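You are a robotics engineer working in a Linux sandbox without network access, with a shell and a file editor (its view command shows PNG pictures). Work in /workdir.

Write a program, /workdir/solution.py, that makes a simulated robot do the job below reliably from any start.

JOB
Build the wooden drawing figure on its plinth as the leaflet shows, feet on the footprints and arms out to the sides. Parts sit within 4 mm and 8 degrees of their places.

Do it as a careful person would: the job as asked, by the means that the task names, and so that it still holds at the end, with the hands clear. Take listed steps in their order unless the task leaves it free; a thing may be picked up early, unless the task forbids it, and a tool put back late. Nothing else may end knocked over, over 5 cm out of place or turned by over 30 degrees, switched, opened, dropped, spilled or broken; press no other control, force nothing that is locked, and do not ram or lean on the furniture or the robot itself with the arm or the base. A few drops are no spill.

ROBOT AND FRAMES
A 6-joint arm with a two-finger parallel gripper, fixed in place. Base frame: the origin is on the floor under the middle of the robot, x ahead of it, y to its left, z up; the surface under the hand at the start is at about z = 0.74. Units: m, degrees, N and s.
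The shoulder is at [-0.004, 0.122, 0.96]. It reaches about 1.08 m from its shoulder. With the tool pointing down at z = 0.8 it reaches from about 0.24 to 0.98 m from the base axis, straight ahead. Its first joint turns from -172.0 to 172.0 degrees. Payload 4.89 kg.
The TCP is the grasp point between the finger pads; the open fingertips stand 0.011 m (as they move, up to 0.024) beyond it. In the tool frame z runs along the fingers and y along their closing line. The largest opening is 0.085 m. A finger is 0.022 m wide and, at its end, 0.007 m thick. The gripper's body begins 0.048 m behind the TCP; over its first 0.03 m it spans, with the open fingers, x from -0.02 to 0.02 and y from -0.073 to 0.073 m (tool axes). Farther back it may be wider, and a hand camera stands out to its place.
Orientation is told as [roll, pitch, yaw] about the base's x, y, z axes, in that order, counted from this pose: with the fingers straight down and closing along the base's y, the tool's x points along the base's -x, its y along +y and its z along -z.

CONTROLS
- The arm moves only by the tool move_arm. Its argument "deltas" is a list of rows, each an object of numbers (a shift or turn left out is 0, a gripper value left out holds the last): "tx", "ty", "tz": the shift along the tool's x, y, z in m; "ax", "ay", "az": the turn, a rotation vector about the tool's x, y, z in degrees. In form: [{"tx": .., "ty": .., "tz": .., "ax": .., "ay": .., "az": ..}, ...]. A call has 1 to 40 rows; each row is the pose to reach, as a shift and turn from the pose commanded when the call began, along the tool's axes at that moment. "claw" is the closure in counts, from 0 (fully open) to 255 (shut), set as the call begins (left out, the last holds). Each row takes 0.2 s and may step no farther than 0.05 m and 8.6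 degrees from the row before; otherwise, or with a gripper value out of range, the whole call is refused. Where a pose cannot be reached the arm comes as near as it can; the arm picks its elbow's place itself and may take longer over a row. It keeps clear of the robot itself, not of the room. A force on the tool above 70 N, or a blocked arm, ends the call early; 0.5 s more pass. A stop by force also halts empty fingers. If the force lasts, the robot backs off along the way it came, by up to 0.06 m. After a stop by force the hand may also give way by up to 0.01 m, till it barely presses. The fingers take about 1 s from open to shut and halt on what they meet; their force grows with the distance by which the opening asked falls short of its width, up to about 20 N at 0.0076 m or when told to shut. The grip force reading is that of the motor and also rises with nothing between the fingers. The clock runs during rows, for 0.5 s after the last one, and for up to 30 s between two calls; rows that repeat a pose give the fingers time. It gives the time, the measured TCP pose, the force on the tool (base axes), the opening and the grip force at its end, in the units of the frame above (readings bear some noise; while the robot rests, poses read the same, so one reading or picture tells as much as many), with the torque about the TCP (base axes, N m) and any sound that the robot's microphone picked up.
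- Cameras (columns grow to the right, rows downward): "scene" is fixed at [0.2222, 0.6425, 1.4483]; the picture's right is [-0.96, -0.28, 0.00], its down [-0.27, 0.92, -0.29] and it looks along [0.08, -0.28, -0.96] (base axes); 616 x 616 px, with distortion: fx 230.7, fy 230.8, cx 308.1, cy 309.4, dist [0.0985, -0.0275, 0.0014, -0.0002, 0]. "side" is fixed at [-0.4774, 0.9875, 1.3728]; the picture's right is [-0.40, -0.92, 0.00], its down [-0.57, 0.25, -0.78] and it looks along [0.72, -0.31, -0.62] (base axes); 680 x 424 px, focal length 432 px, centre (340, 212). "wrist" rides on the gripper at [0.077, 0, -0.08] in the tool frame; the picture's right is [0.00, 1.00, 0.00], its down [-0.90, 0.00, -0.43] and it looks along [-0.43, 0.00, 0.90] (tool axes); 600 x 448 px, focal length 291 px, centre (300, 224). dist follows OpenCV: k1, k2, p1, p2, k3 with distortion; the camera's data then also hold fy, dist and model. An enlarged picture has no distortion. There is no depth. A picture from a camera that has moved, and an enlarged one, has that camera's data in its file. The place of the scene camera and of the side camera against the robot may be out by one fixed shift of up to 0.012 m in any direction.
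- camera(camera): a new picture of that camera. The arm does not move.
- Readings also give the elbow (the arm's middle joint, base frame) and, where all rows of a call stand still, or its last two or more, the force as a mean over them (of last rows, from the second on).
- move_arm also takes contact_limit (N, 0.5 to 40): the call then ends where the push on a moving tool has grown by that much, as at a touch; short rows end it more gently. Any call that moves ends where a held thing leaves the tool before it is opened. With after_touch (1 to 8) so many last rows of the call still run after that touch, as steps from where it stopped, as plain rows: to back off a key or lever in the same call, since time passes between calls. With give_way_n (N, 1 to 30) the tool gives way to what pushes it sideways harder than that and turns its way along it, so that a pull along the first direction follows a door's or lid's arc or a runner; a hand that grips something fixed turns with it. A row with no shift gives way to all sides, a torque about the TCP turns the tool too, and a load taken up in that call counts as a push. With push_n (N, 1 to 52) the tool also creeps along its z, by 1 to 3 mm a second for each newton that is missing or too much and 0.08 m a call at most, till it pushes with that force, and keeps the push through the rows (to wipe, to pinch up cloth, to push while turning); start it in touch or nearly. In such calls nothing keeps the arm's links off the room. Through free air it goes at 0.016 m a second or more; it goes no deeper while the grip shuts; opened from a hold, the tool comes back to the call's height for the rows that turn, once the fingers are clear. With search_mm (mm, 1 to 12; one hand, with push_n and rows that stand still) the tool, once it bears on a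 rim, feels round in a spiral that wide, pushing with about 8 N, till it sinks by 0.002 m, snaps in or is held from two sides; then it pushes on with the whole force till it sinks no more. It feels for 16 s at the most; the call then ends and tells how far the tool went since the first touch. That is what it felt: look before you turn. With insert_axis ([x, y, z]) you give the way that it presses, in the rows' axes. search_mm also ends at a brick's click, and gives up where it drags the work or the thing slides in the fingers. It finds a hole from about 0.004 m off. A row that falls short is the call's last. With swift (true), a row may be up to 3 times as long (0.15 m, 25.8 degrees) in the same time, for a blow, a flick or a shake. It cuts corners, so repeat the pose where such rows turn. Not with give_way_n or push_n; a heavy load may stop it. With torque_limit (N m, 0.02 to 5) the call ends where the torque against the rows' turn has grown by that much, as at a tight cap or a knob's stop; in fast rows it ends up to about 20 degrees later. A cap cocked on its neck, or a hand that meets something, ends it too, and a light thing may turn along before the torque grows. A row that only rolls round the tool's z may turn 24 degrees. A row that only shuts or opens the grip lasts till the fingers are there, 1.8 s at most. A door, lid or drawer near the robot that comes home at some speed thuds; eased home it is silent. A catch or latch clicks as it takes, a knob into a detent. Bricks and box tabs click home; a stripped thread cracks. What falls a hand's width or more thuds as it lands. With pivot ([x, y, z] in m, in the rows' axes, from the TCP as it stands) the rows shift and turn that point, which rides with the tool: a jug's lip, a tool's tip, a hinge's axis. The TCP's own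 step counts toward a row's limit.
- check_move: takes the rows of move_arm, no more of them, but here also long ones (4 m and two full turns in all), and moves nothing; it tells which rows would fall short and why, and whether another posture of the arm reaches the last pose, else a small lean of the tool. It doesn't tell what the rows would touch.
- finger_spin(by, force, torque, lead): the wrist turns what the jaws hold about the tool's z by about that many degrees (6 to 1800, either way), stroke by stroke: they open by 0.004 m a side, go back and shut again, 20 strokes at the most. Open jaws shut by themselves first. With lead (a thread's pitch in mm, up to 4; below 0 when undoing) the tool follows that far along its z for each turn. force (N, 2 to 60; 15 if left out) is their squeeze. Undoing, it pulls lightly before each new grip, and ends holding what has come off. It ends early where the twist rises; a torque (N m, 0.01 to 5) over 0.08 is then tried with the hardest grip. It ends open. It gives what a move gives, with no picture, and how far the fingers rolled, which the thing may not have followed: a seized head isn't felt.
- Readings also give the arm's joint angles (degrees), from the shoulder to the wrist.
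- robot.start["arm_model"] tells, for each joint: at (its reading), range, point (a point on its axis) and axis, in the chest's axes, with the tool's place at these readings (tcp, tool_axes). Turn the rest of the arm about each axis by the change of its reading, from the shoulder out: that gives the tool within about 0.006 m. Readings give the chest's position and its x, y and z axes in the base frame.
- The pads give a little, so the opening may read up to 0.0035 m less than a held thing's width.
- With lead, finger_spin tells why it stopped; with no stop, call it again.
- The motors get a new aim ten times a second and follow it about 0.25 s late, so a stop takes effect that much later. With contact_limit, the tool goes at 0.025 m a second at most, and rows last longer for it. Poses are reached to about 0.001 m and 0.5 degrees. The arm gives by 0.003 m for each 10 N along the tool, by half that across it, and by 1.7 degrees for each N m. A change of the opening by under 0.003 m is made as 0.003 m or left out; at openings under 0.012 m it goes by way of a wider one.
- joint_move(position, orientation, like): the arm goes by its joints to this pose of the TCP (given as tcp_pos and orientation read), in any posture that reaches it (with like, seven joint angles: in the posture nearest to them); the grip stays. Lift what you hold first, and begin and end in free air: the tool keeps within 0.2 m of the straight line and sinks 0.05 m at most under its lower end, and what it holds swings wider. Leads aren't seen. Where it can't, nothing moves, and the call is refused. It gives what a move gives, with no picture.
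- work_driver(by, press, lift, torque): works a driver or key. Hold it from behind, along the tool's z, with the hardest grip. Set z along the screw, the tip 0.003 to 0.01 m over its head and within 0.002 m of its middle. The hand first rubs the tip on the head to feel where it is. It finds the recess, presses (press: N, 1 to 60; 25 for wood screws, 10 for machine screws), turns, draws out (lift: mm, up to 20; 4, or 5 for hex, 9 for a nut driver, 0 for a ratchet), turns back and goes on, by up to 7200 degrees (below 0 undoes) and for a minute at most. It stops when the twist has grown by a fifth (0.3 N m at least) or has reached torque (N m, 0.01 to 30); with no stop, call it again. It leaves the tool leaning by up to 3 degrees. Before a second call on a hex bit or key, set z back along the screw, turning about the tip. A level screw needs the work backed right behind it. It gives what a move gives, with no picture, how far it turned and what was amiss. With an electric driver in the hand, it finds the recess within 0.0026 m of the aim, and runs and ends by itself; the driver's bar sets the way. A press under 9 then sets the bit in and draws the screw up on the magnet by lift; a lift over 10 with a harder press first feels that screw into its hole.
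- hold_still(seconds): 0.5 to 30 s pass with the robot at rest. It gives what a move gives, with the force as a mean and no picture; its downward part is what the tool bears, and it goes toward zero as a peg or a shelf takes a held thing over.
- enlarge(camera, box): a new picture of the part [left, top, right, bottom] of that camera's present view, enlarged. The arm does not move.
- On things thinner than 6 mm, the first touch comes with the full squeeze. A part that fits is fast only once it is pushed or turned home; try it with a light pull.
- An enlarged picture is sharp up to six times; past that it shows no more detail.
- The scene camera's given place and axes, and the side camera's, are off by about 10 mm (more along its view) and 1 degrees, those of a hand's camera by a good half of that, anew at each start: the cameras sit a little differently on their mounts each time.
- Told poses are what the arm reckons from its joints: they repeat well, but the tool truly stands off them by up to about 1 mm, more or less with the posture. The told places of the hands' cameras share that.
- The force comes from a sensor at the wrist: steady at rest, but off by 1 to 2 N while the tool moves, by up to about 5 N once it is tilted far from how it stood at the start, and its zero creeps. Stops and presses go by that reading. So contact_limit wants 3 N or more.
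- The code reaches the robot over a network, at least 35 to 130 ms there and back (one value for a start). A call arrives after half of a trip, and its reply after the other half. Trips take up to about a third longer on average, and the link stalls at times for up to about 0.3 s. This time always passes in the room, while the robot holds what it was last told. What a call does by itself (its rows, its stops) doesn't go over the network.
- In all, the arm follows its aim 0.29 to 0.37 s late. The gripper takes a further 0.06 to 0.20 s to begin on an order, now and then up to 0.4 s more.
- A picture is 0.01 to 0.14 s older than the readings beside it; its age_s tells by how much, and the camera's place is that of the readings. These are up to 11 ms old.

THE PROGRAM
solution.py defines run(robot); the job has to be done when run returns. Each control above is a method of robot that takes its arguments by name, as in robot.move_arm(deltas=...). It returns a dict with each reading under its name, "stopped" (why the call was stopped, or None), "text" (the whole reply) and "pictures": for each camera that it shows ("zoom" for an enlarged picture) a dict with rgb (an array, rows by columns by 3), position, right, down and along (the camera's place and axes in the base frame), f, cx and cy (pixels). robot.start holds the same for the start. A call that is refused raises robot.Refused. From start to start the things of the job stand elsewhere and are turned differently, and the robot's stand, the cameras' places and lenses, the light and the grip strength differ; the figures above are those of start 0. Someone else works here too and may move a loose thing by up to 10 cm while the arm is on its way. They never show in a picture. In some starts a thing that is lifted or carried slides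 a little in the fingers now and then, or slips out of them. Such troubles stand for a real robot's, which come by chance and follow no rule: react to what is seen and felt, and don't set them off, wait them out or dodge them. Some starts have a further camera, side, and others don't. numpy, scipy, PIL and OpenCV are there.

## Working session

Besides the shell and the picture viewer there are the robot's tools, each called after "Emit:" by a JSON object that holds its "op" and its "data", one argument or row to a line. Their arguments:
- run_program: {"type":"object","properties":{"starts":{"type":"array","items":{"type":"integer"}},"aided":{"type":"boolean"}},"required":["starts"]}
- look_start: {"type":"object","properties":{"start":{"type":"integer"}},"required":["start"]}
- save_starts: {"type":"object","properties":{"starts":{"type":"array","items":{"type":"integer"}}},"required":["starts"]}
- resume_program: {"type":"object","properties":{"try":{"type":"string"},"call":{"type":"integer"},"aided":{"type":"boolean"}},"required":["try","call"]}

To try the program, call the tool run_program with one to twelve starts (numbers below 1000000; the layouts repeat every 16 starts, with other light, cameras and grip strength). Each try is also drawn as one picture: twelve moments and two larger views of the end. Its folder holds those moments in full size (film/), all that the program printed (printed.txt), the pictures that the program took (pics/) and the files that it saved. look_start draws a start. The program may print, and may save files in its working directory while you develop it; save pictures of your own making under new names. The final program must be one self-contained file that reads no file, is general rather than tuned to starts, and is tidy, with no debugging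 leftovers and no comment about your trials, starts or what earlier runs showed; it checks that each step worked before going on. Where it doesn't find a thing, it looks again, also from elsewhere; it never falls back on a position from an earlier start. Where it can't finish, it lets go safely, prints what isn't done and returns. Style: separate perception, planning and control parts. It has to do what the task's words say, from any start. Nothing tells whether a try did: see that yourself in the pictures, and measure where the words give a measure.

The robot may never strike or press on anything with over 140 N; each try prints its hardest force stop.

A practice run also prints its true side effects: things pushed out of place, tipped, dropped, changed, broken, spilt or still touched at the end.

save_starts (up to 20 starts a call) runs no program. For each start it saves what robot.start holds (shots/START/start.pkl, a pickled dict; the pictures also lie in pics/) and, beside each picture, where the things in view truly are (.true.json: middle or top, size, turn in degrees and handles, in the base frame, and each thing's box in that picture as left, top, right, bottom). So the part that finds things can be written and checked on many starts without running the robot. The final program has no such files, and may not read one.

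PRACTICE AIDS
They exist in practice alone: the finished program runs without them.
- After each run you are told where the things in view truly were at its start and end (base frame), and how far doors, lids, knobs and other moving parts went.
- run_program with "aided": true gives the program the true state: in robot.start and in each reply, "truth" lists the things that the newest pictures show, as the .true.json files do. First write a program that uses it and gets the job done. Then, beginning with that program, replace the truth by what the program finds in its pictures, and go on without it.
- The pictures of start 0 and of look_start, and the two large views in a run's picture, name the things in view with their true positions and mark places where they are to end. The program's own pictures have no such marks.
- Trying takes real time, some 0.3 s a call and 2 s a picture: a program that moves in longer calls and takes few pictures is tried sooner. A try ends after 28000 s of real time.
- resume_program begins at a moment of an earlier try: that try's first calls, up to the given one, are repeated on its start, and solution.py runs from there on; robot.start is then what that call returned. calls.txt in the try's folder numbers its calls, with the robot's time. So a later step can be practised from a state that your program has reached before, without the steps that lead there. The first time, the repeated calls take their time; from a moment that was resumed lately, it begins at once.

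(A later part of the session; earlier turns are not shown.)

View /workdir/v/a.png

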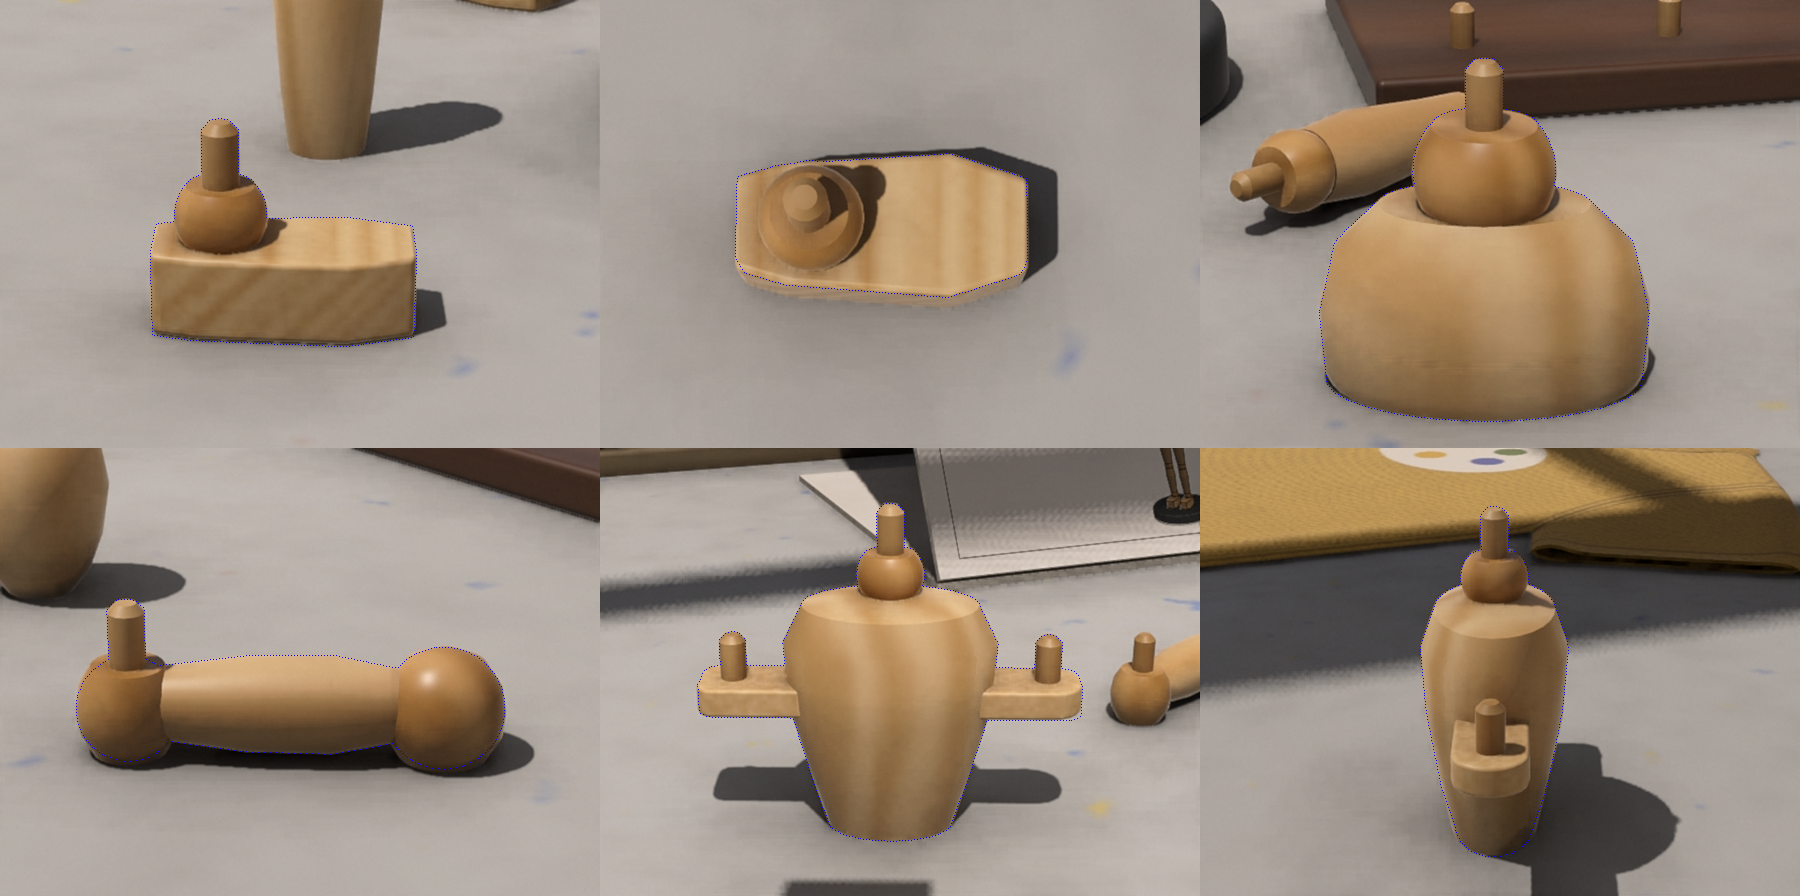

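```bash
cd /workdir
mkdir -p src && cat > src/a_geometry.py <<'EOF'
"""Builds the wooden drawing figure on its plinth, in the order of the leaflet."""
import itertools
from dataclasses import dataclass, field

import cv2
import numpy as np
from scipy import ndimage
from scipy.optimize import linear_sum_assignment
from scipy.spatial import ConvexHull, cKDTree
from scipy.spatial.transform import Rotation

# ======================================================================================
# Geometry. Lengths are metres, poses are 4 x 4 matrices.
# ======================================================================================

MM = 0.001
DEG = np.pi / 180
X, Y, Z = np.eye(3)
TOOL_DOWN = np.diag([-1.0, 1.0, -1.0])


def unit(v):
    return np.asarray(v, float) / (np.linalg.norm(v) + 1e-12)


def turn(rotvec):
    return cv2.Rodrigues(np.asarray(rotvec, float))[0]


def turn_vector(rotation):
    return Rotation.from_matrix(rotation).as_rotvec()


def pose_of(position=(0, 0, 0), rotation=np.eye(3)):
    pose = np.eye(4)
    pose[:3, :3], pose[:3, 3] = rotation, position
    return pose


def inverse(pose):
    return pose_of(-pose[:3, :3].T @ pose[:3, 3], pose[:3, :3].T)


def apply(pose, points):
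    return np.asarray(points) @ pose[:3, :3].T + pose[:3, 3]


def shifted(pose, offset):
    return pose_of(pose[:3, 3] + offset, pose[:3, :3])


def yaw_of(pose):
    return np.arctan2(pose[1, 0], pose[0, 0])


def wrap(angle):
    return (angle + np.pi) % (2 * np.pi) - np.pi


def heading(angle):
    return np.array([np.cos(angle), np.sin(angle), 0.0])


def angle_between(a, b):
    return np.arccos(np.clip(unit(a) @ unit(b), -1, 1))


def swing(a, b):
    """The smallest rotation that takes direction a to direction b."""
    axis = np.cross(a, b)
    if np.linalg.norm(axis) < 1e-9:
        axis = np.cross(a, X if abs(a[0]) < 0.9 else Y)
    return turn(unit(axis) * angle_between(a, b))


def gap(a, b):
    """Distance and angle between two poses."""
    return np.linalg.norm(a[:3, 3] - b[:3, 3]), np.linalg.norm(turn_vector(a[:3, :3].T @ b[:3, :3]))


class Trouble(Exception):
    """A step that did not work."""


EOF
cat > src/b_shapes.py <<'EOF'
# ======================================================================================
# The kit. Each shape is a union of convex pieces, given in mm. Its origin is the middle
# of its underside at the socket, z is up, and +y points to the figure's back.
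# ======================================================================================

PEG_LENGTH = 10.2 * MM
PEG_RADIUS = 3.0 * MM


def loft(sections, x=0.0, y=0.0, sides=40):
    """Points of stacked ellipses (z, half width[, half depth])."""
    a = np.arange(sides) * 2 * np.pi / sides
    return np.concatenate([np.c_[x + s[1] * np.cos(a), y + s[-1] * np.sin(a), np.full(sides, s[0])]
                           for s in sections])


def ball(centre, radius, bottom, top, x=0.0):
    a = np.linspace(*np.arcsin(np.clip((np.array([bottom, top]) - centre) / radius, -1, 1)), 8)
    return loft(list(zip(centre + radius * np.sin(a), radius * np.cos(a))), x)


def peg(z, x=0.0, y=0.0):
    return loft([(z, 2.95), (z + 8.9, 2.95), (z + 10.25, 1.7)], x, y, 20)


def slab(width, length, corner, heights, x=0.0, y=0.0):
    a = np.linspace(0, np.pi / 2, 6)
    return np.array([(x + sx * (width / 2 - corner + corner * np.cos(t)),
                      y + sy * (length / 2 - corner + corner * np.sin(t)), z)
                     for sx in (-1, 1) for sy in (-1, 1) for t in a for z in heights])


class Shape:
    def __init__(self, name, pieces, symmetry=1, pegs=(), sockets=((0, 0, 0),)):
        self.name = name
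        self.pieces = [np.asarray(piece, float) * MM for piece in pieces]
        self.points = np.concatenate(self.pieces)
        self.symmetry = symmetry  # equal looks per turn about z; 0 for a round part
        self.pegs = np.array(pegs, float).reshape(-1, 3) * MM
        self.sockets = np.array(sockets, float) * MM


FOOT = Shape("foot", [
    [(s * w, y, z) for w, y in ((6.0, 10.9), (8.3, 4.5), (10.3, -19.8), (6.0, -30.9))
     for s in (-1, 1) for z in (0, 14.2)],
    ball(18.5, 7.4, 14, 23.6), peg(23.6)], pegs=[(0, 0, 23.6)])
SHIN = Shape("shin", [
    loft([(0, 6.5), (36.2, 9.0), (50.1, 7.7)]), ball(54.6, 8.4, 50, 60.1), peg(60.1)],
    symmetry=0, pegs=[(0, 0, 60.1)])
THIGH = Shape("thigh", [
    loft([(0, 8.0), (41.6, 12.0), (56.7, 10.2)]), ball(61.2, 10.35, 56.5, 68.2), peg(68.2)],
    symmetry=0, pegs=[(0, 0, 68.2)])
PELVIS = Shape("pelvis", [
    loft([(0, 26.1, 15.2), (11.9, 27.0, 16.2), (24, 24.2, 14.5), (31.2, 17.1, 10.4)]),
    ball(36.7, 11.35, 31, 44.3), peg(44.3)],
    symmetry=2, pegs=[(0, 0, 44.3)], sockets=[(-15, 0, 0), (15, 0, 0)])
CHEST = Shape("chest", [
    loft([(0, 14.8, 9.8), (13.7, 18.9, 12.9), (31.8, 23.6, 15.9), (46.2, 24.4, 16.6), (55.7, 19.9, 13.5)]),
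    ball(62.3, 7.6, 55.5, 67.4), peg(67.4), slab(87.5, 16, 4.5, (31, 37.3)), peg(37.3, -36), peg(37.3, 36)],
    symmetry=2, pegs=[(0, 0, 67.4), (-36, 0, 37.3), (36, 0, 37.3)])
HEAD = Shape("head", [
    loft([(0, 5.8), (3.9, 9.4), (12, 12.8), (22, 14.65), (31.5, 13.3), (38.7, 8.4), (40, 3.0)])], symmetry=0)
UPPER_ARM = Shape("upper arm", [
    ball(8.6, 9.9, 0, 18.3), loft([(6, 5.8), (18, 8.0), (32, 7.8), (46, 6.0)])[:, ::-1] + (0, 0, 8.9),
    ball(7.8, 8.5, 0, 16, 51), peg(16, 51)], pegs=[(51, 0, 16)])
FOREARM = Shape("forearm", [
    loft([(0, 6.7), (13, 7.9), (46.7, 5.2)]),
    loft([(46, 4.3, 2.4), (52.5, 7.7, 4.4), (60.4, 8.0, 4.55), (68.5, 5.0, 2.8), (70.3, 2.1, 1.3)])], symmetry=2)
PLINTH = Shape("plinth", [
    loft([(0, 60.0), (0.5, 61.3), (1.8, 61.8), (17.5, 61.8), (19.3, 61.1), (20, 59.3)], sides=72),
    slab(22.2, 47.3, 7.3, [20.7], -15, -3.4), slab(22.2, 47.3, 7.3, [20.7], 15, -3.4),
    peg(20.7, -15, 8.15), peg(20.7, 15, 8.15)], pegs=[(-15, 8.15, 20.7), (15, 8.15, 20.7)])


EOF
cat > src/c_vision.py <<'EOF'
# ======================================================================================
# Perception, part 1: pictures, and shapes fitted to their outlines
# ======================================================================================

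CAMERA_ON_TOOL = pose_of((0.077, 0, -0.08), Rotation.from_matrix(
    np.array([[0, 1, 0], [-0.9033, 0, -0.429], [-0.429, 0, 0.9033]]).T).as_matrix())


class View:
    """A picture with its camera. mount is the wrist camera's true seat against its told one."""

    def __init__(self, picture, mount=np.eye(4)):
        self.rgb = np.asarray(picture["rgb"])
        axes = np.array([picture["right"], picture["down"], picture["along"]], float).T
        self.told = pose_of(picture["position"], Rotation.from_matrix(axes).as_matrix())
        self.mount = mount
        self.focal = picture["f"]
        self.centre = np.array([picture["cx"], picture["cy"]]) - 0.5
        self.size = np.array(self.rgb.shape[1::-1])

    @property
    def pose(self):
        return self.told @ self.mount

    def local(self, points):
        pose = self.pose
        return (np.asarray(points) - pose[:3, 3]) @ pose[:3, :3]

    def project(self, points):
        local = self.local(points)
        return local[..., :2] / np.maximum(local[..., 2:], 0.01) * self.focal + self.centre

    def contains(self, pixels, margin=0):
        return np.all((pixels >= margin) & (pixels <= self.size - 1 - margin), axis=-1)

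    def pixel_size(self, point):
        return max(self.local(point)[2], 0.02) / self.focal

    def rays(self, pixels):
        flat = (np.asarray(pixels, float) - self.centre) / self.focal
        return np.concatenate([flat, np.ones_like(flat[..., :1])], -1) @ self.pose[:3, :3].T

    def on_plane(self, pixels, z):
        origin, rays = self.pose[:3, 3], self.rays(pixels)
        return origin + rays * (z - origin[2]) / rays[..., 2:]


def woodness(rgb):
    logs = np.log(rgb + 6.0)
    return np.clip((logs[..., 1] - logs[..., 2] - 0.08) / 0.25, 0, 1)


def lightness(rgb):
    return np.log(rgb + 6.0).mean(-1)


def darkness(rgb):
    return -lightness(rgb)


class Hull:
    """The outline of a convex piece in a picture."""

    def __init__(self, view, points):
        pixels = view.project(points)
        order = cv2.convexHull(pixels.astype(np.float32), returnPoints=False).ravel()
        self.points, self.corners = points[order], pixels[order]
        sides = np.roll(self.corners, -1, 0) - self.corners
        self.lengths = np.linalg.norm(sides, axis=1) + 1e-9
        self.normals = sides[:, ::-1] * (1, -1) / self.lengths[:, None]
        if np.sum(self.normals * (self.corners - self.corners.mean(0))) < 0:
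            self.normals = -self.normals

    def distance(self, pixels):
        return (pixels @ self.normals.T - np.sum(self.corners * self.normals, 1)).max(1)

    def samples(self, spacing):
        ends = np.r_[0, np.cumsum(self.lengths)]
        along = np.arange(0.5 * spacing, ends[-1], spacing)
        side = np.searchsorted(ends, along) - 1
        share = ((along - ends[side]) / self.lengths[side])[:, None]
        return (1 - share) * self.points[side] + share * np.roll(self.points, -1, 0)[side], self.normals[side]


def outline(view, pieces, screens=(), spacing=4.0):
    """Points and picture normals on the joint outline of convex pieces, where no screen lies on it."""
    hulls = [Hull(view, piece) for piece in pieces]
    covers = [Hull(view, screen) for screen in screens]
    points, normals = [], []
    for hull in hulls:
        spots, outward = hull.samples(spacing)
        pixels = view.project(spots)
        keep = view.contains(pixels, 4)
        for other in hulls:
            if other is not hull:
                keep &= (other.distance(pixels) > 0) & (other.distance(pixels + 3 * outward) > 2)
        for cover in covers:
            keep &= cover.distance(pixels) > 4
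        points.append(spots[keep])
        normals.append(outward[keep])
    return np.concatenate(points), np.concatenate(normals)


def find_edges(view, pixels, normals, cue, reach, half=3):
    """How far along each normal the cue drops, to a fraction of a pixel, and whether it clearly does."""
    steps = np.arange(-reach - 2 * half, reach + 2 * half + 1.0)
    lines = (pixels[:, None] + normals[:, None] * steps[:, None]).astype(np.float32)
    across = (normals[:, None, ::-1] * (-1.5, 1.5)).astype(np.float32)
    colours = sum(cv2.remap(view.rgb, lines + k * across, None, cv2.INTER_LINEAR,
                            borderMode=cv2.BORDER_REPLICATE).astype(float) for k in (-1, 0, 1)) / 3
    total = np.cumsum(np.pad(cue(colours), ((0, 0), (1, 0))), 1)
    at = np.arange(2 * half, len(steps) - 2 * half)
    drop = (total[:, at] - total[:, at - half] - total[:, at + half + 1] + total[:, at + 1]) / half
    best = (drop * (1 - 0.3 * (steps[at] / reach) ** 2)).argmax(1)
    rows = np.arange(len(pixels))
    window = colours[rows[:, None], at[best][:, None] + np.arange(-half - 1, half + 2)]
    outer = window[:, -2:].mean(1)
    contrast = window[:, :2].mean(1) - outer
    share = np.einsum("nkc,nc->nk", window[:, 2:-2] - outer[:, None], contrast)
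    share = np.clip(share / (np.sum(contrast ** 2, 1)[:, None] + 1e-6), 0, 1)
    return steps[at[best]] + share.sum(1) - share.shape[1] / 2, drop[rows, best] > 0.35


def outline_groups(shape, pose):
    """(cue, pieces, screens) for each kind of edge that the shape shows."""
    pieces = [apply(pose, piece) for piece in shape.pieces]
    if shape is PLINTH:
        return [(darkness, pieces[:1], []), (lightness, pieces[1:3], pieces[3:]), (woodness, pieces[3:], [])]
    return [(woodness, pieces, [])]


def measure_outline(view, shape, pose, reach, screens):
    """For outline points: place, how its motion shows across the edge, the edge's offset (m), and if seen."""
    scale = view.pixel_size(pose[:3, 3])
    found = []
    for cue, pieces, own in outline_groups(shape, pose):
        points, normals = outline(view, pieces, list(screens) + own, max(2.0, 0.6 * MM / scale))
        if len(points) == 0:
            continue
        offset, seen = find_edges(view, view.project(points), normals, cue, max(3, int(reach / scale)))
        local = view.local(points)
        slope = np.c_[normals, -np.sum(normals * local[:, :2], 1) / local[:, 2]] @ view.pose[:3, :3].T
        found.append((points, slope, offset * local[:, 2] / view.focal, seen))
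    if not found:
        return np.zeros((0, 3)), np.zeros((0, 3)), np.zeros(0), np.zeros(0, bool)
    return [np.concatenate(column) for column in zip(*found)]


def motion_rows(points, slope, frame):
    """How a small shift and turn in the given frame moves outline points across their edges."""
    axes = frame[:3, :3]
    return np.c_[slope @ axes, np.cross(points - frame[:3, 3], slope) @ axes]


def moved_in(frame, state):
    return frame @ pose_of(state[:3], turn(state[3:6])) @ inverse(frame)


def robust_step(rows, offsets, state, spread, floor):
    """A Gauss-Newton step that disregards stray edges, with the covariance after it."""
    prior = 1 / np.asarray(spread) ** 2
    step = np.zeros(len(state))
    normal = np.diag(prior)
    for _ in range(8 if len(offsets) else 0):
        rest = offsets - rows @ step
        noise = max(1.5 * np.median(np.abs(rest)), floor)
        weight = 1 / (1 + (rest / (2.5 * noise)) ** 2) ** 2 / (4 * noise) ** 2
        normal = rows.T @ (weight[:, None] * rows) + np.diag(prior)
        step = np.linalg.solve(normal, rows.T @ (weight * offsets) - prior * state)
    return step, np.linalg.inv(normal)


@dataclass
class Fit:
    pose: np.ndarray
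    support: float  # the share of the outline that lies on edges
    count: int
    doubt: np.ndarray


def fit_shape(views, shape, pose, spread, frame=None, reach=4 * MM, screens=lambda view: ()):
    """Fits a shape to pictures. spread says how far it may shift and turn, along the frame's axes."""
    frame = pose_of(pose[:3, 3]) if frame is None else frame
    hidden = [screens(view) for view in views]
    floor = 0.4 * min(view.pixel_size(pose[:3, 3]) for view in views)
    state = np.zeros(6)
    for share in (1, 1, 0.6, 0.35, 0.2, 0.1, 0.1):
        now = moved_in(frame, state) @ pose
        points, slope, offset, seen = (np.concatenate(column) for column in zip(*(
            measure_outline(view, shape, now, share * reach, hide) for view, hide in zip(views, hidden))))
        rows = motion_rows(points, slope, shifted(frame, frame[:3, :3] @ state[:3]))
        step, covariance = robust_step(rows[seen], offset[seen], state, spread, floor)
        state = state + step
    close = seen & (np.abs(offset - rows @ step) < max(0.35 * MM, 2.5 * floor))
    return Fit(moved_in(frame, state) @ pose, close.sum() / max(len(close), 1), int(close.sum()),
               np.sqrt(np.diag(covariance)))


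def calibrate(views, plinth):
    """Finds the wrist camera's true seat and the plinth's pose from several views of the plinth."""
    spread = np.array([0.02, 0.02, 0.01, 1e-5, 1e-5, 0.3] + [0.006] * 3 + [0.012] * 3)
    frame = pose_of(plinth[:3, 3])
    state = np.zeros(12)
    for reach in (9, 9, 7, 5, 3, 2, 1, 1, 1):
        now = moved_in(frame, state[:6]) @ plinth
        rows, offsets, count = [], [], 0
        for view in views:
            view.mount = pose_of(state[6:9], turn(state[9:]))
            points, slope, offset, seen = measure_outline(view, PLINTH, now, reach * MM, ())
            both = np.c_[motion_rows(points, slope, pose_of(now[:3, 3])), -motion_rows(points, slope, view.pose)]
            rows.append(both[seen])
            offsets.append(offset[seen])
            count += len(seen)
        offsets = np.concatenate(offsets)
        state = state + robust_step(np.concatenate(rows), offsets, state, spread, 0.1 * MM)[0]
    support = np.sum(np.abs(offsets) < 0.5 * MM) / max(count, 1)
    return pose_of(state[6:9], turn(state[9:])), moved_in(frame, state[:6]) @ plinth, support


EOF
cat > build.sh <<'EOF'
#!/bin/bash
cd /workdir; cat src/*.py "$@" > solution.py; python3 -c "import solution"
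EOF
chmod +x build.sh; ./build.sh; cat > t1.py <<'EOF'
from solution import *
import pickle,time
np.set_printoptions(precision=2, suppress=True, linewidth=150)
L,T=pickle.load(open('runs/004_start6/log.pkl','rb'))
for idx in (range(11),[0,2,6,4],[0,2,6,3,4],[0,1,5,7,8],[0,2,6,9,4]):
    t=time.time()
    m,p,s=calibrate([View(L[i][1]) for i in idx],pose_of((.24,.742,.74),turn(Z*-48*DEG)))
    print(m[:3,3]*1000,turn_vector(m[:3,:3])*1000,p[:3,3]*1000,yaw_of(p)/DEG,s,time.time()-t)
for sh,k,idx,off in [(FOOT,1,range(11,15),(0,.0095,0)),(THIGH,0,range(15,19),0),(PELVIS,0,range(19,23),0),(HEAD,0,range(23,27),0),(UPPER_ARM,1,range(27,31),(-.025,0,0)),(FOREARM,0,range(31,35),0),(SHIN,1,range(35,39),0),(CHEST,0,range(39,43),0)]:
    t=T[sh.name][k]; P=pose_of(t['centre'][:2]+[t['foot_top_z'][0]-.0003],turn(Z*t['yaw']*DEG))@pose_of(off)
    for i in idx:
        t0=time.time()
        f=fit_shape([View(L[i][1],m)],sh,P,[.01,.01,.0001,1e-4,1e-4,.2])
        print(sh.name,f.pose[:3,3]*1000,round(yaw_of(f.pose)/DEG,1),round(f.support,2),f.count,f.doubt*1000,round(time.time()-t0,2))
EOF
python3 t1.py
```

```text
[-3.97 -0.31 -7.14] [-0.32  6.87 -5.28] [235.79 745.2  739.88] -44.78319513005768 0.8511197751382719 0.6002578735351562
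[-2.59 -0.37 -7.04] [0.1  0.76 5.09] [235.79 745.27 739.73] -45.48008583498683 0.8705122067975107 0.19791460037231445
[-3.76 -0.67 -6.92] [-1.28  5.81 -1.32] [235.79 745.28 739.73] -45.03834395666634 0.8574403634986747 0.25840187072753906
[-2.98 -0.42 -7.26] [-0.68  2.39  1.94] [235.86 745.24 739.89] -45.271342103592886 0.8638783269961977 0.2569761276245117
[-5.74 -0.45 -7.09] [ -1.19  14.7  -15.98] [235.77 745.2  739.98] -44.06194762760506 0.854146986586057 0.2521369457244873
foot [ 81.03 674.33 739.68] 82.5 0.98 237 [ 0.07  0.27  0.1   0.1   0.1  11.14] 0.01
foot [ 78.05 673.07 739.69] 82.1 0.74 148 [0.31 0.08 0.1  0.1  0.1  7.12] 0.01
foot [ 81.49 673.74 739.68] 81.8 0.98 228 [0.08 0.16 0.1  0.1  0.1  9.01] 0.01
foot [ 81.2  673.73 739.7 ] 81.2 0.63 125 [ 0.13  0.14  0.1   0.1   0.1  10.12] 0.01
thigh [112.02 754.5  739.72] -117.8 0.64 197 [  0.18   0.31   0.1    0.1    0.1  138.23] 0.01
thigh [109.9  753.55 739.73] -122.3 0.92 286 [  0.34   0.2    0.1    0.1    0.1  111.41] 0.01
thigh [111.99 753.04 739.7 ] -122.7 0.87 241 [ 0.09  0.15  0.1   0.1   0.1  97.17] 0.01
thigh [111.73 752.86 739.7 ] -121.2 0.82 131 [  0.09   0.1    0.1    0.1    0.1  116.08] 0.01
pelvis [215.47 553.06 739.78] -45.7 0.79 249 [ 0.16  0.16  0.09  0.1   0.1  12.41] 0.02
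pelvis [213.06 552.88 739.74] -45.6 0.74 183 [ 0.22  0.22  0.09  0.1   0.1  12.25] 0.01
pelvis [215.2  551.67 739.72] -46.2 0.86 252 [0.08 0.09 0.09 0.1  0.1  8.27] 0.01
pelvis [215.16 551.76 739.72] -45.8 0.64 154 [0.06 0.06 0.1  0.1  0.1  5.71] 0.01
head [293.2  502.19 739.72] 139.5 0.83 159 [ 0.16  0.2   0.09  0.1   0.1  59.81] 0.01
head [292.53 501.77 739.74] 137.1 0.79 152 [ 0.23  0.19  0.09  0.1   0.1  98.03] 0.01
head [293.52 501.46 739.71] 138.6 0.65 121 [ 0.1   0.13  0.1   0.1   0.1  73.97] 0.01
head [293.48 501.47 739.7 ] 140.3 0.96 162 [ 0.05  0.05  0.1   0.1   0.1  56.4 ] 0.01
upper arm [389.85 445.75 739.71] -164.6 0.75 138 [0.38 0.14 0.1  0.1  0.1  2.6 ] 0.01
upper arm [388.71 445.19 739.76] -163.6 0.81 245 [0.08 0.24 0.08 0.1  0.1  5.43] 0.02
upper arm [389.04 444.27 739.71] -164.7 0.93 235 [0.14 0.09 0.1  0.1  0.1  2.64] 0.02
upper arm [389.04 444.59 739.73] -164.7 1.0 281 [0.04 0.04 0.09 0.1  0.1  1.21] 0.02
forearm [410.07 603.35 751.7 ] -36.2 0.76 207 [  0.39   0.57   0.1    0.1    0.1  117.15] 0.01
forearm [408.15 602.99 751.71] -31.4 0.94 249 [ 0.28  0.19  0.1   0.1   0.1  85.15] 0.01
forearm [410.61 602.47 751.71] -32.3 0.73 179 [ 0.12  0.18  0.1   0.1   0.1  57.98] 0.01
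forearm [410.49 602.37 751.7 ] -32.6 0.96 116 [ 0.07  0.09  0.1   0.1   0.1  30.55] 0.01
shin [546.71 561.97 739.7 ] 151.9 0.85 231 [  0.17   0.29   0.1    0.1    0.1  115.66] 0.01
shin [548.48 560.9  739.71] 153.9 0.81 219 [  0.28   0.17   0.1    0.1    0.1  109.3 ] 0.01
shin [547.19 561.53 739.71] 154.0 0.97 233 [ 0.08  0.12  0.1   0.1   0.1  95.64] 0.01
shin [546.71 561.06 739.7 ] 147.8 0.67 85 [  0.13   0.17   0.1    0.1    0.1  164.11] 0.01
chest [110.06 961.53 739.71] -61.2 0.73 239 [ 0.21  0.39  0.1   0.1   0.1  38.45] 0.02
chest [111.43 961.38 739.74] -64.5 0.89 470 [0.22 0.12 0.09 0.1  0.1  6.44] 0.03
chest [111.11 960.73 739.7 ] -65.3 0.86 284 [0.11 0.18 0.1  0.1  0.1  4.37] 0.02
chest [111.   960.71 739.73] -65.5 0.89 231 [0.09 0.14 0.1  0.1  0.1  3.59] 0.02
```

```bash
cd /workdir && cat > src/e_kinematics.py <<'EOF'
# ======================================================================================
# Planning, part 1: what the arm reaches, and the room that it takes up
# ======================================================================================

class Kinematics:
    """The arm in its elbow-up posture, with lengths from the robot's own model."""

    def __init__(self, start):
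        model = start["arm_model"]
        chest = pose_of(start["chest position"], np.array(start["chest axes"]).T)
        points = apply(chest, np.array(model["point"]))
        tcp = apply(chest, np.array(model["tcp"]))
        tool_z = chest[:3, :3] @ model["tool_axes"][2]
        lateral = chest[:3, :3] @ model["axis"][1]
        self.base = points[0]
        self.offsets = (points[[1, 3, 5]] - self.base) @ lateral
        flat = points - np.outer((points - self.base) @ lateral, lateral)
        self.upper, self.fore = np.linalg.norm(flat[3] - flat[1]), np.linalg.norm(flat[4] - flat[3])
        self.hand = (tcp - points[5]) @ tool_z
        self.wrist = np.linalg.norm(tcp - self.hand * tool_z - points[5])
        self.limits = np.radians(np.array(model["range"])[[0, 1, 3, 4, 5, 6]])

    def solve(self, tool):
        """Joint angles and link ends for a tool pose, or None if it is out of reach."""
        z = tool[:3, 2]
        crossing = tool[:3, 3] - self.hand * z
        out = crossing - self.base
        radius = np.hypot(out[0], out[1])
        if radius < self.offsets[2] + 0.1:
            return None
        pan = np.arctan2(out[1], out[0]) - np.arcsin(self.offsets[2] / radius)
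        radial, lateral = heading(pan), heading(pan + np.pi / 2)
        axis = unit(np.cross(z, lateral))
        wrist = crossing - self.wrist * axis
        r, h = (wrist - self.base) @ radial, wrist[2] - self.base[2]
        bend = (r * r + h * h - self.upper ** 2 - self.fore ** 2) / (2 * self.upper * self.fore)
        if abs(bend) > 1 or r < 0.1:
            return None
        bend = np.arccos(bend)
        lift = np.arctan2(r, h) - np.arctan2(self.fore * np.sin(bend), self.upper + self.fore * np.cos(bend))
        joints = np.array([pan, lift, bend, lift + bend + np.arctan2(axis[2], axis @ radial),
                           np.arccos(-z @ lateral), np.arctan2(tool[:3, 1] @ axis, -tool[:3, 0] @ axis)])
        margin = np.array([5, 5, 10, 8, 35, 6]) * DEG
        if np.any(joints < self.limits[:, 0] + margin) or np.any(joints > self.limits[:, 1] - margin):
            return None
        if joints[4] < 35 * DEG:
            return None
        elbow = self.base + self.upper * (np.sin(lift) * radial + np.cos(lift) * Z)
        inner = wrist + (self.offsets[1] - self.offsets[2]) * lateral
        links = [(self.base + self.offsets[0] * lateral, elbow + self.offsets[0] * lateral, 0.065),
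                 (elbow + self.offsets[1] * lateral, inner, 0.055),
                 (inner - 0.025 * lateral, wrist + 0.01 * lateral, 0.048),
                 (wrist - 0.025 * axis, crossing, 0.048),
                 (crossing - 0.025 * z, tool[:3, 3] - 0.125 * z, 0.044)]
        return joints, links


EOF
./build.sh; cat > t2.py <<'EOF'
from solution import *
import pickle,time
np.set_printoptions(precision=1, suppress=True, linewidth=150)
L,T=pickle.load(open('runs/004_start6/log.pkl','rb'))
k=Kinematics(pickle.load(open('shots/6/start.pkl','rb')))
print(k.base,k.offsets*1000,k.upper,k.fore,k.hand,k.wrist)
for n,q,a,X_ in L[:40:3]:
    P=pose_of(a['tcp_pos'],Rotation.from_euler('xyz',a['orientation'],degrees=True).as_matrix()@TOOL_DOWN)
    s=k.solve(P); print(None if s is None else s[0]/DEG, a['joint angles'], (inverse(P)@View(q).told)[:3,3]*1000, turn_vector((inverse(P@CAMERA_ON_TOOL)@View(q).told)[:3,:3])/DEG)
EOF
python3 t2.py
```

```text
[ 0.1 -0.   1. ] [138.   7. 134.] 0.42500703294848746 0.3921310438848493 0.24203068000122718 0.10007070285455373
[ 67.1  41.7  72.7 114.4  90.   22.2] [67.1, 41.7, 0.0, 72.7, 114.4, 90.0, 22.2] [ 77.4   0.  -80.5] [ 0.   0.1 -0.1]
[ 62.8  36.5  70.4 107.   90.2 -72.3] [62.8, 36.5, 0.0, 70.3, 106.9, 89.8, -72.4] [ 76.9   0.2 -80.6] [-0.1  0.2 -0.1]
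[ 66.9  46.   64.8 110.9  90.  166.7] [66.9, 46.1, 0.0, 64.8, 110.8, 90.0, 166.7] [ 76.5  -0.5 -80.5] [-0.2 -0.  -0.1]
[64.  59.2 34.5 74.2 96.4 17.9] [64.0, 59.2, 0.0, 34.5, 74.2, 83.7, 17.9] [ 77.8  -0.3 -80.4] [-0.   0.  -0.2]
[  51.1   40.1   83.    98.6  126.  -128. ] [51.1, 40.1, 0.0, 83.0, 98.6, 54.0, -128.0] [ 76.    0.5 -80.1] [-0.1  0.1  0. ]
[ 86.5  30.  120.1 189.4  71.8  20.9] [86.5, 30.0, 0.0, 120.1, 189.4, 108.3, 21.0] [ 77.    0.2 -80.7] [ 0.   0.1 -0. ]
[74.3 50.2 47.9 83.2 94.  14.6] [74.3, 50.3, 0.0, 47.8, 83.2, 86.0, 14.6] [ 77.4   0.3 -80.5] [ 0.   0.1 -0.1]
[ 65.6  16.5 126.3 161.2  82.5  21.4] [65.5, 16.5, 0.0, 126.3, 161.1, 97.4, 21.4] [ 77.2   0.  -80.8] [ 0.1  0.1 -0. ]
[  19.4   23.7  110.6  109.1  125.8 -129.1] [19.4, 23.8, 0.0, 110.5, 109.1, 54.3, -129.1] [ 76.5   0.2 -80.4] [-0.1  0.2  0.1]
[ 65.9  21.1 145.  196.1  58.5  42.4] [65.9, 21.1, 0.0, 145.0, 196.1, 121.5, 42.4] [ 76.8  -0.2 -80.7] [ 0.   0.1 -0.1]
[ 37.2  20.5 101.5 107.9  96.   21.2] [37.2, 20.6, 0.0, 101.5, 107.8, 84.0, 21.3] [ 77.8   0.1 -80.4] [ 0.  -0.  -0.1]
[ 47.4  25.2 108.6 153.3  92.4  -7.2] [47.4, 25.2, 0.0, 108.5, 153.2, 87.6, -7.2] [ 76.9   0.2 -81. ] [ 0.1  0.1 -0.1]
[ 62.2  45.9  75.4 118.3  47.5  94.4] [62.2, 45.9, 0.0, 75.2, 118.2, 132.5, 94.4] [ 76.5  -0.3 -80.5] [ 0.   0.  -0.2]
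[ 64.7  46.4  83.7 161.  121.  -40.8] [64.7, 46.4, 0.0, 83.7, 161.0, 59.0, -40.8] [ 76.6   0.4 -80.5] [-0.1  0.1  0. ]
```

```bash
cd /workdir && sed -i 's/np.arccos(-z @ lateral), np.arctan2/np.arccos(z @ lateral), np.arctan2/' src/e_kinematics.py && ./build.sh; cat > t2.py <<'EOF'
from solution import *
import pickle,time
np.set_printoptions(precision=2, suppress=True, linewidth=170)
L,T=pickle.load(open('runs/004_start6/log.pkl','rb'))
def tp(a): return pose_of(a['tcp_pos'],Rotation.from_euler('xyz',a['orientation'],degrees=True).as_matrix()@TOOL_DOWN)
for n,q,a,X_ in L[:22]:
    P=tp(a); N=P@CAMERA_ON_TOOL; V=View(q).told
    print(a['joint angles'], (V-N)[:3,3]*1000, turn_vector(V[:3,:3]@N[:3,:3].T)*1000)
for mode in (0,1):
    vs=[View(L[i][1]) for i in range(11)]
    if mode:
        for v,l in zip(vs,L): v.told=tp(l[2])@CAMERA_ON_TOOL
    m,p,s=calibrate(vs,pose_of((.24,.742,.74),turn(Z*-48*DEG)))
    print(m[:3,3]*1000,turn_vector(m[:3,:3])*1000,p[:3,3]*1000,yaw_of(p)/DEG,s)
    for v in vs:
        f=fit_shape([v],PLINTH,p,[.01,.01,1e-5,1e-5,1e-5,.1],reach=.002); print('   ',(f.pose-p)[:3,3]*1000,round((yaw_of(f.pose)-yaw_of(p))*1000,1),round(f.support,2))
EOF
python3 t2.py
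```

```text
[67.1, 41.7, 0.0, 72.7, 114.4, 90.0, 22.2] [-0.26 -0.25  0.5 ] [-0.15  0.09  2.65]
[65.3, 42.5, 0.0, 71.2, 113.5, 89.9, -69.6] [-0.34 -0.25  0.6 ] [0.45 2.51 1.16]
[65.5, 44.7, 0.0, 67.0, 111.5, 90.1, -124.3] [-0.48 -0.35  0.5 ] [-1.06  3.93  0.92]
[62.8, 36.5, 0.0, 70.3, 106.9, 89.8, -72.4] [-0.24 -0.05  0.57] [-0.73  2.36  2.91]
[74.3, 32.7, 0.0, 105.1, 164.3, 103.8, 25.8] [-0.35 -0.49  0.67] [-0.26  0.03  2.61]
[67.9, 45.0, 0.0, 66.8, 111.7, 90.1, 112.8] [-0.45 -0.55  0.63] [-1.75  0.39  2.85]
[66.9, 46.1, 0.0, 64.8, 110.8, 90.0, 166.7] [-0.61 -0.38  0.5 ] [-3.13  1.73  2.25]
[79.9, 43.2, 0.0, 75.6, 123.2, 114.1, 79.2] [-0.13 -0.06  0.75] [-1.8  -0.5   1.37]
[59.7, 29.3, 0.0, 106.0, 157.0, 78.1, -28.1] [-0.56 -0.36  0.54] [0.49 2.4  1.89]
[64.0, 59.2, 0.0, 34.5, 74.2, 83.7, 17.9] [-0.21 -0.61  0.6 ] [ 0.49 -0.14  2.72]
[71.2, 36.9, 0.0, 95.6, 154.8, 100.4, 24.0] [-0.42 -0.37  0.53] [0.05 0.22 1.2 ]
[71.5, 25.5, 0.0, 141.1, 208.8, 83.8, -7.1] [-0.14 -0.27  0.63] [-0.13  1.1   1.53]
[51.1, 40.1, 0.0, 83.0, 98.6, 54.0, -128.0] [-0.75 -0.38  0.73] [-1.07  2.26  1.89]
[74.6, 25.9, 0.0, 113.7, 159.1, 87.9, -5.9] [-0.28 -0.18  0.37] [0.21 1.28 2.19]
[76.3, 39.4, 0.0, 70.5, 94.6, 91.3, -4.3] [-0.36 -0.15  0.42] [-0.03  0.59  3.06]
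[86.5, 30.0, 0.0, 120.1, 189.4, 108.3, 21.0] [-0.41 -0.29  0.53] [-0.1   0.33  1.07]
[50.8, 36.2, 0.0, 91.3, 119.8, 47.9, -101.1] [-0.53  0.26  0.73] [-0.78  1.91  2.53]
[79.1, 33.5, 0.0, 95.7, 147.8, 96.8, 18.9] [-0.21 -0.24  0.71] [-0.58  1.49  2.52]
[74.3, 50.3, 0.0, 47.8, 83.2, 86.0, 14.6] [-0.39 -0.03  0.62] [0.73 1.62 1.8 ]
[78.5, 20.1, 0.0, 145.3, 202.2, 113.2, 27.8] [-0.51 -0.06  0.63] [-0.16 -0.08  1.89]
[26.4, 17.0, 0.0, 123.4, 125.8, 49.4, -112.3] [-0.45 -0.38  1.03] [0.47 2.92 1.08]
[65.5, 16.5, 0.0, 126.3, 161.1, 97.4, 21.4] [-0.4  -0.31  0.71] [-0.34  1.38  1.56]
[-3.97 -0.31 -7.14] [-0.32  6.87 -5.28] [235.79 745.2  739.88] -44.78319513005768 0.8511197751382719
    [ 0.07  0.13 -0.  ] -0.9 0.97
    [ 0.09  0.02 -0.  ] -0.7 0.83
    [-0.01  0.02  0.  ] -1.0 0.77
    [-0.03 -0.02  0.  ] -0.7 0.79
    [-0.15  0.21 -0.  ] -0.2 0.92
    [ 0.03 -0.    0.  ] 0.9 0.86
    [-0.08 -0.06  0.  ] 0.8 0.79
    [ 0.31  0.28 -0.  ] -0.4 0.7
    [-0.04 -0.1  -0.  ] -0.7 0.89
    [ 0.12 -0.29  0.  ] 0.3 0.84
    [-0.19 -0.12 -0.  ] -0.8 1.0
[-4.21  0.48 -7.45] [ 0.41  8.16 -3.58] [236.55 745.8  739.68] -44.99424450381081 0.8517913832199546
    [0.08 0.06 0.  ] -1.0 0.97
    [-0.07 -0.09 -0.  ] 0.3 0.83
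    [ 0.18 -0.01 -0.  ] 0.3 0.77
    [-0.02  0.05  0.  ] -1.0 0.79
    [0.02 0.13 0.  ] 0.6 0.92
    [-0.02 -0.14  0.  ] 0.0 0.86
    [-0.07  0.04  0.  ] 0.5 0.8
    [-0.19 -0.15 -0.  ] -0.2 0.67
    [ 0.37  0.01 -0.  ] 0.8 0.9
    [-0.07  0.05  0.  ] -0.3 0.84
    [0.06 0.05 0.  ] 1.0 1.0
```

```bash
cd /workdir
python3 - <<'EOF'
import re
s=open('/workdir/src/c_vision.py').read()
old=s[s.index('class View:'):s.index('    @property')]
new='''class View:
    """A picture with its camera: seat is the camera's told pose, mount its true pose against that."""

    def __init__(self, picture, seat, mount=np.eye(4)):
        self.rgb = np.asarray(picture["rgb"])
        self.seat, self.mount = seat, mount
        self.focal = picture["f"]
        self.centre = np.array([picture["cx"], picture["cy"]]) - 0.5
        self.size = np.array(self.rgb.shape[1::-1])

'''
s=s.replace(old,new).replace('self.told @ self.mount','self.seat @ self.mount')
open('/workdir/src/c_vision.py','w').write(s)
EOF
cat > exp_common.py <<'EOF'
import pickle
np.set_printoptions(precision=2, suppress=True, linewidth=170)
LOG=[]
class Arm0:
    def __init__(s, robot):
        s.robot=robot; s.reply=robot.start; s.kin=Kinematics(robot.start); s.mount=np.eye(4); s.lens=robot.start['pictures']['wrist']; s.n=0
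    @property
    def pose(s):
        return pose_of(s.reply['tcp_pos'],Rotation.from_euler('xyz',s.reply['orientation'],degrees=True).as_matrix()@TOOL_DOWN)
    def rows(s,goal,step=.04,ang=8):
        d=inverse(s.pose)@goal; t=d[:3,3]; r=turn_vector(d[:3,:3])/DEG
        n=int(max(1,np.ceil(np.linalg.norm(t)/step),np.ceil(np.linalg.norm(r)/ang)))
        return [dict(zip(['tx','ty','tz','ax','ay','az'],map(float,np.r_[t,r]*(i+1)/n))) for i in range(n)]
    def go(s,goal,step=.04,hold=2,**kw):
        a,b=s.kin.solve(s.pose),s.kin.solve(goal)
        if b is None: raise Trouble('unreachable')
        if a is not None and abs(a[0][5]-b[0][5]-(a[0][0]-b[0][0]))>170*DEG:
            dy=-(b[0][5]-a[0][5])+(b[0][0]-a[0][0])
            s.go(pose_of(s.pose[:3,3],turn(Z*dy/2)@s.pose[:3,:3]),hold=0)
        rows=s.rows(goal,step); rows+=[rows[-1]]*hold
        s.reply=s.robot.move_arm(deltas=rows,**kw); s.n+=1
        return s.reply
    def travel(s,goal,z,**kw):
        p=s.pose
        if p[2,3]<z-.003: s.go(shifted(p,Z*(z-p[2,3])),hold=0)
        if goal[2,3]<z-.003: s.go(shifted(goal,Z*(z-goal[2,3])),hold=0)
        return s.go(goal,**kw)
    def claw(s,c,n=5):
        s.reply=s.robot.move_arm(deltas=[{}]*n,claw=int(c)); return s.reply
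    def look(s,points,name,margin=1.25):
        v=View(s.lens,s.pose@CAMERA_ON_TOOL,s.mount); u=v.project(points); lo,hi=u.min(0),u.max(0); c=(lo+hi)/2+.5
        h=np.clip(np.max((hi-lo)/v.size)*margin,1/6,1)*v.size/2; c=np.clip(c,h,v.size-h)
        q=s.robot.enlarge(camera='wrist',box=[float(x) for x in np.r_[c-h,c+h]])['pictures']['zoom']
        LOG.append((name,q,s.pose,s.mount,s.reply['opening']))
        return View(q,s.pose@CAMERA_ON_TOOL,s.mount)
    def say(s,tag):
        r=s.reply; extra=[l for l in r['text'].split('\n') if not l.startswith(('time','tcp_pos','orient','contact_f','ft_t','opening','grasp_f','joint','elbow','chest','mean f','stops so'))]
        print(tag,np.array(r['tcp_pos'])*1000,r['orientation'],'F',r.get('mean force',r['contact_force']),'T',r['ft_torque'],'w',r['opening'],r['grasp_force'],extra)
def viewpoint(target,dist,az,tilt=0):
    R=turn(Z*az)@turn(Y*-tilt)@TOOL_DOWN; cam=pose_of((0,0,0),R)@CAMERA_ON_TOOL
    return pose_of(np.array(target)-dist*cam[:3,2]-cam[:3,3],R)
def truth_pose(t):
    off={'wooden foot':(0,.01,0),'wooden upper arm':(-.025,0,0)}.get(t['name'],0)
    return pose_of(t['centre'][:2]+[t['foot_top_z'][0]],turn(Z*t['yaw']*DEG))@pose_of(off)
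def calib(a,P):
    az=np.arctan2(P[1,3],P[0,3])-12*DEG; vs=[]; c=P[:3,3]+Z*.02
    for d,t,y in [(.24,0,-150),(.36,0,-90),(.24,0,0),(.24,25,0),(.24,0,90),(.36,0,150)]:
        a.go(viewpoint(c,d,az+y*DEG,t*DEG)); vs.append(a.look(apply(P,PLINTH.points),'cal',1.15))
    a.mount,P,sup=calibrate(vs,P)
    print('mount',a.mount[:3,3]*1000,turn_vector(a.mount[:3,:3])*1000,P[:3,3]*1000,yaw_of(P)/DEG,sup)
    return P
def show(P): return f'{P[:3,3]*1000} rv {turn_vector(P[:3,:3])/DEG}'
EOF
cat > exp1.py <<'EOF'
def run(robot):
    a=Arm0(robot); T={}
    for t in robot.start['truth']: T.setdefault(t['name'].replace('wooden ',''),[]).append(truth_pose(t))
    try:
        P=calib(a,T['figure plinth'][0])
        for c in (30,60,90,120,150,180,210,235,255,0):
            a.claw(c,6); print(c,a.reply['opening'],a.reply['grasp_force'])
            q=robot.camera(camera='wrist')['pictures']['wrist']; LOG.append(('claw',q,a.pose,a.mount,a.reply['opening']))
        F=T['foot'][0]
        G=pose_of((0,-.01,.0245),TOOL_DOWN)
        Q=P@pose_of(PLINTH.pegs[0])
        if a.kin.solve(F@G) is None or a.kin.solve(Q@G) is None: G=G@pose_of(rotation=turn(Z*np.pi))
        a.travel(shifted(F@G,Z*.07),.9,claw=70)
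        v=a.look(apply(F,FOOT.points),'foot')
        f=fit_shape([v],FOOT,shifted(F,Z*(P[2,3]-.74)),[.01,.01,.0002,1e-4,1e-4,.2]); print('foot',show(F),show(f.pose),f.support); F=f.pose
        a.go(F@G,step=.02); a.say('at grasp'); print(show(F@G))
        H=inverse(a.pose)@F
        a.claw(255,6); a.say('closed')
        a.go(shifted(a.pose,Z*.1),step=.02); a.say('lifted')
        def inhand(H):
            v=a.look(apply(a.pose@H,FOOT.points),'inhand')
            f=fit_shape([v],FOOT,a.pose@H,[.003,.002,.003,.03,.1,.1],frame=a.pose,reach=.002)
            H2=inverse(a.pose)@f.pose; print('hand',show(H@pose_of(rotation=TOOL_DOWN)),'->',show(H2@pose_of(rotation=TOOL_DOWN)),f.support,f.doubt*1000); return H2
        H=inhand(H)
        a.travel(shifted(Q@inverse(H),Z*.03),.88); a.say('hover'); inhand(H)
        for k in range(2):
            a.go(shifted(Q@inverse(H),Z*.013)); print('err',show(inverse(Q)@a.pose@H))
        for k in range(16):
            a.go(shifted(a.pose,-Z*.001)); a.say(f'down{k} {(inverse(Q)@a.pose@H)[:3,3]*1000}')
            if abs(a.reply['mean force'][2])>16: break
        inhand(H)
        for k in range(8):
            a.go(shifted(a.pose,Z*.001)); a.say(f'up{k} {(inverse(Q)@a.pose@H)[:3,3]*1000}')
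    finally:
        pickle.dump(LOG,open('log.pkl','wb'))
EOF
./build.sh exp_common.py exp1.py
```

```text
(no output)
```

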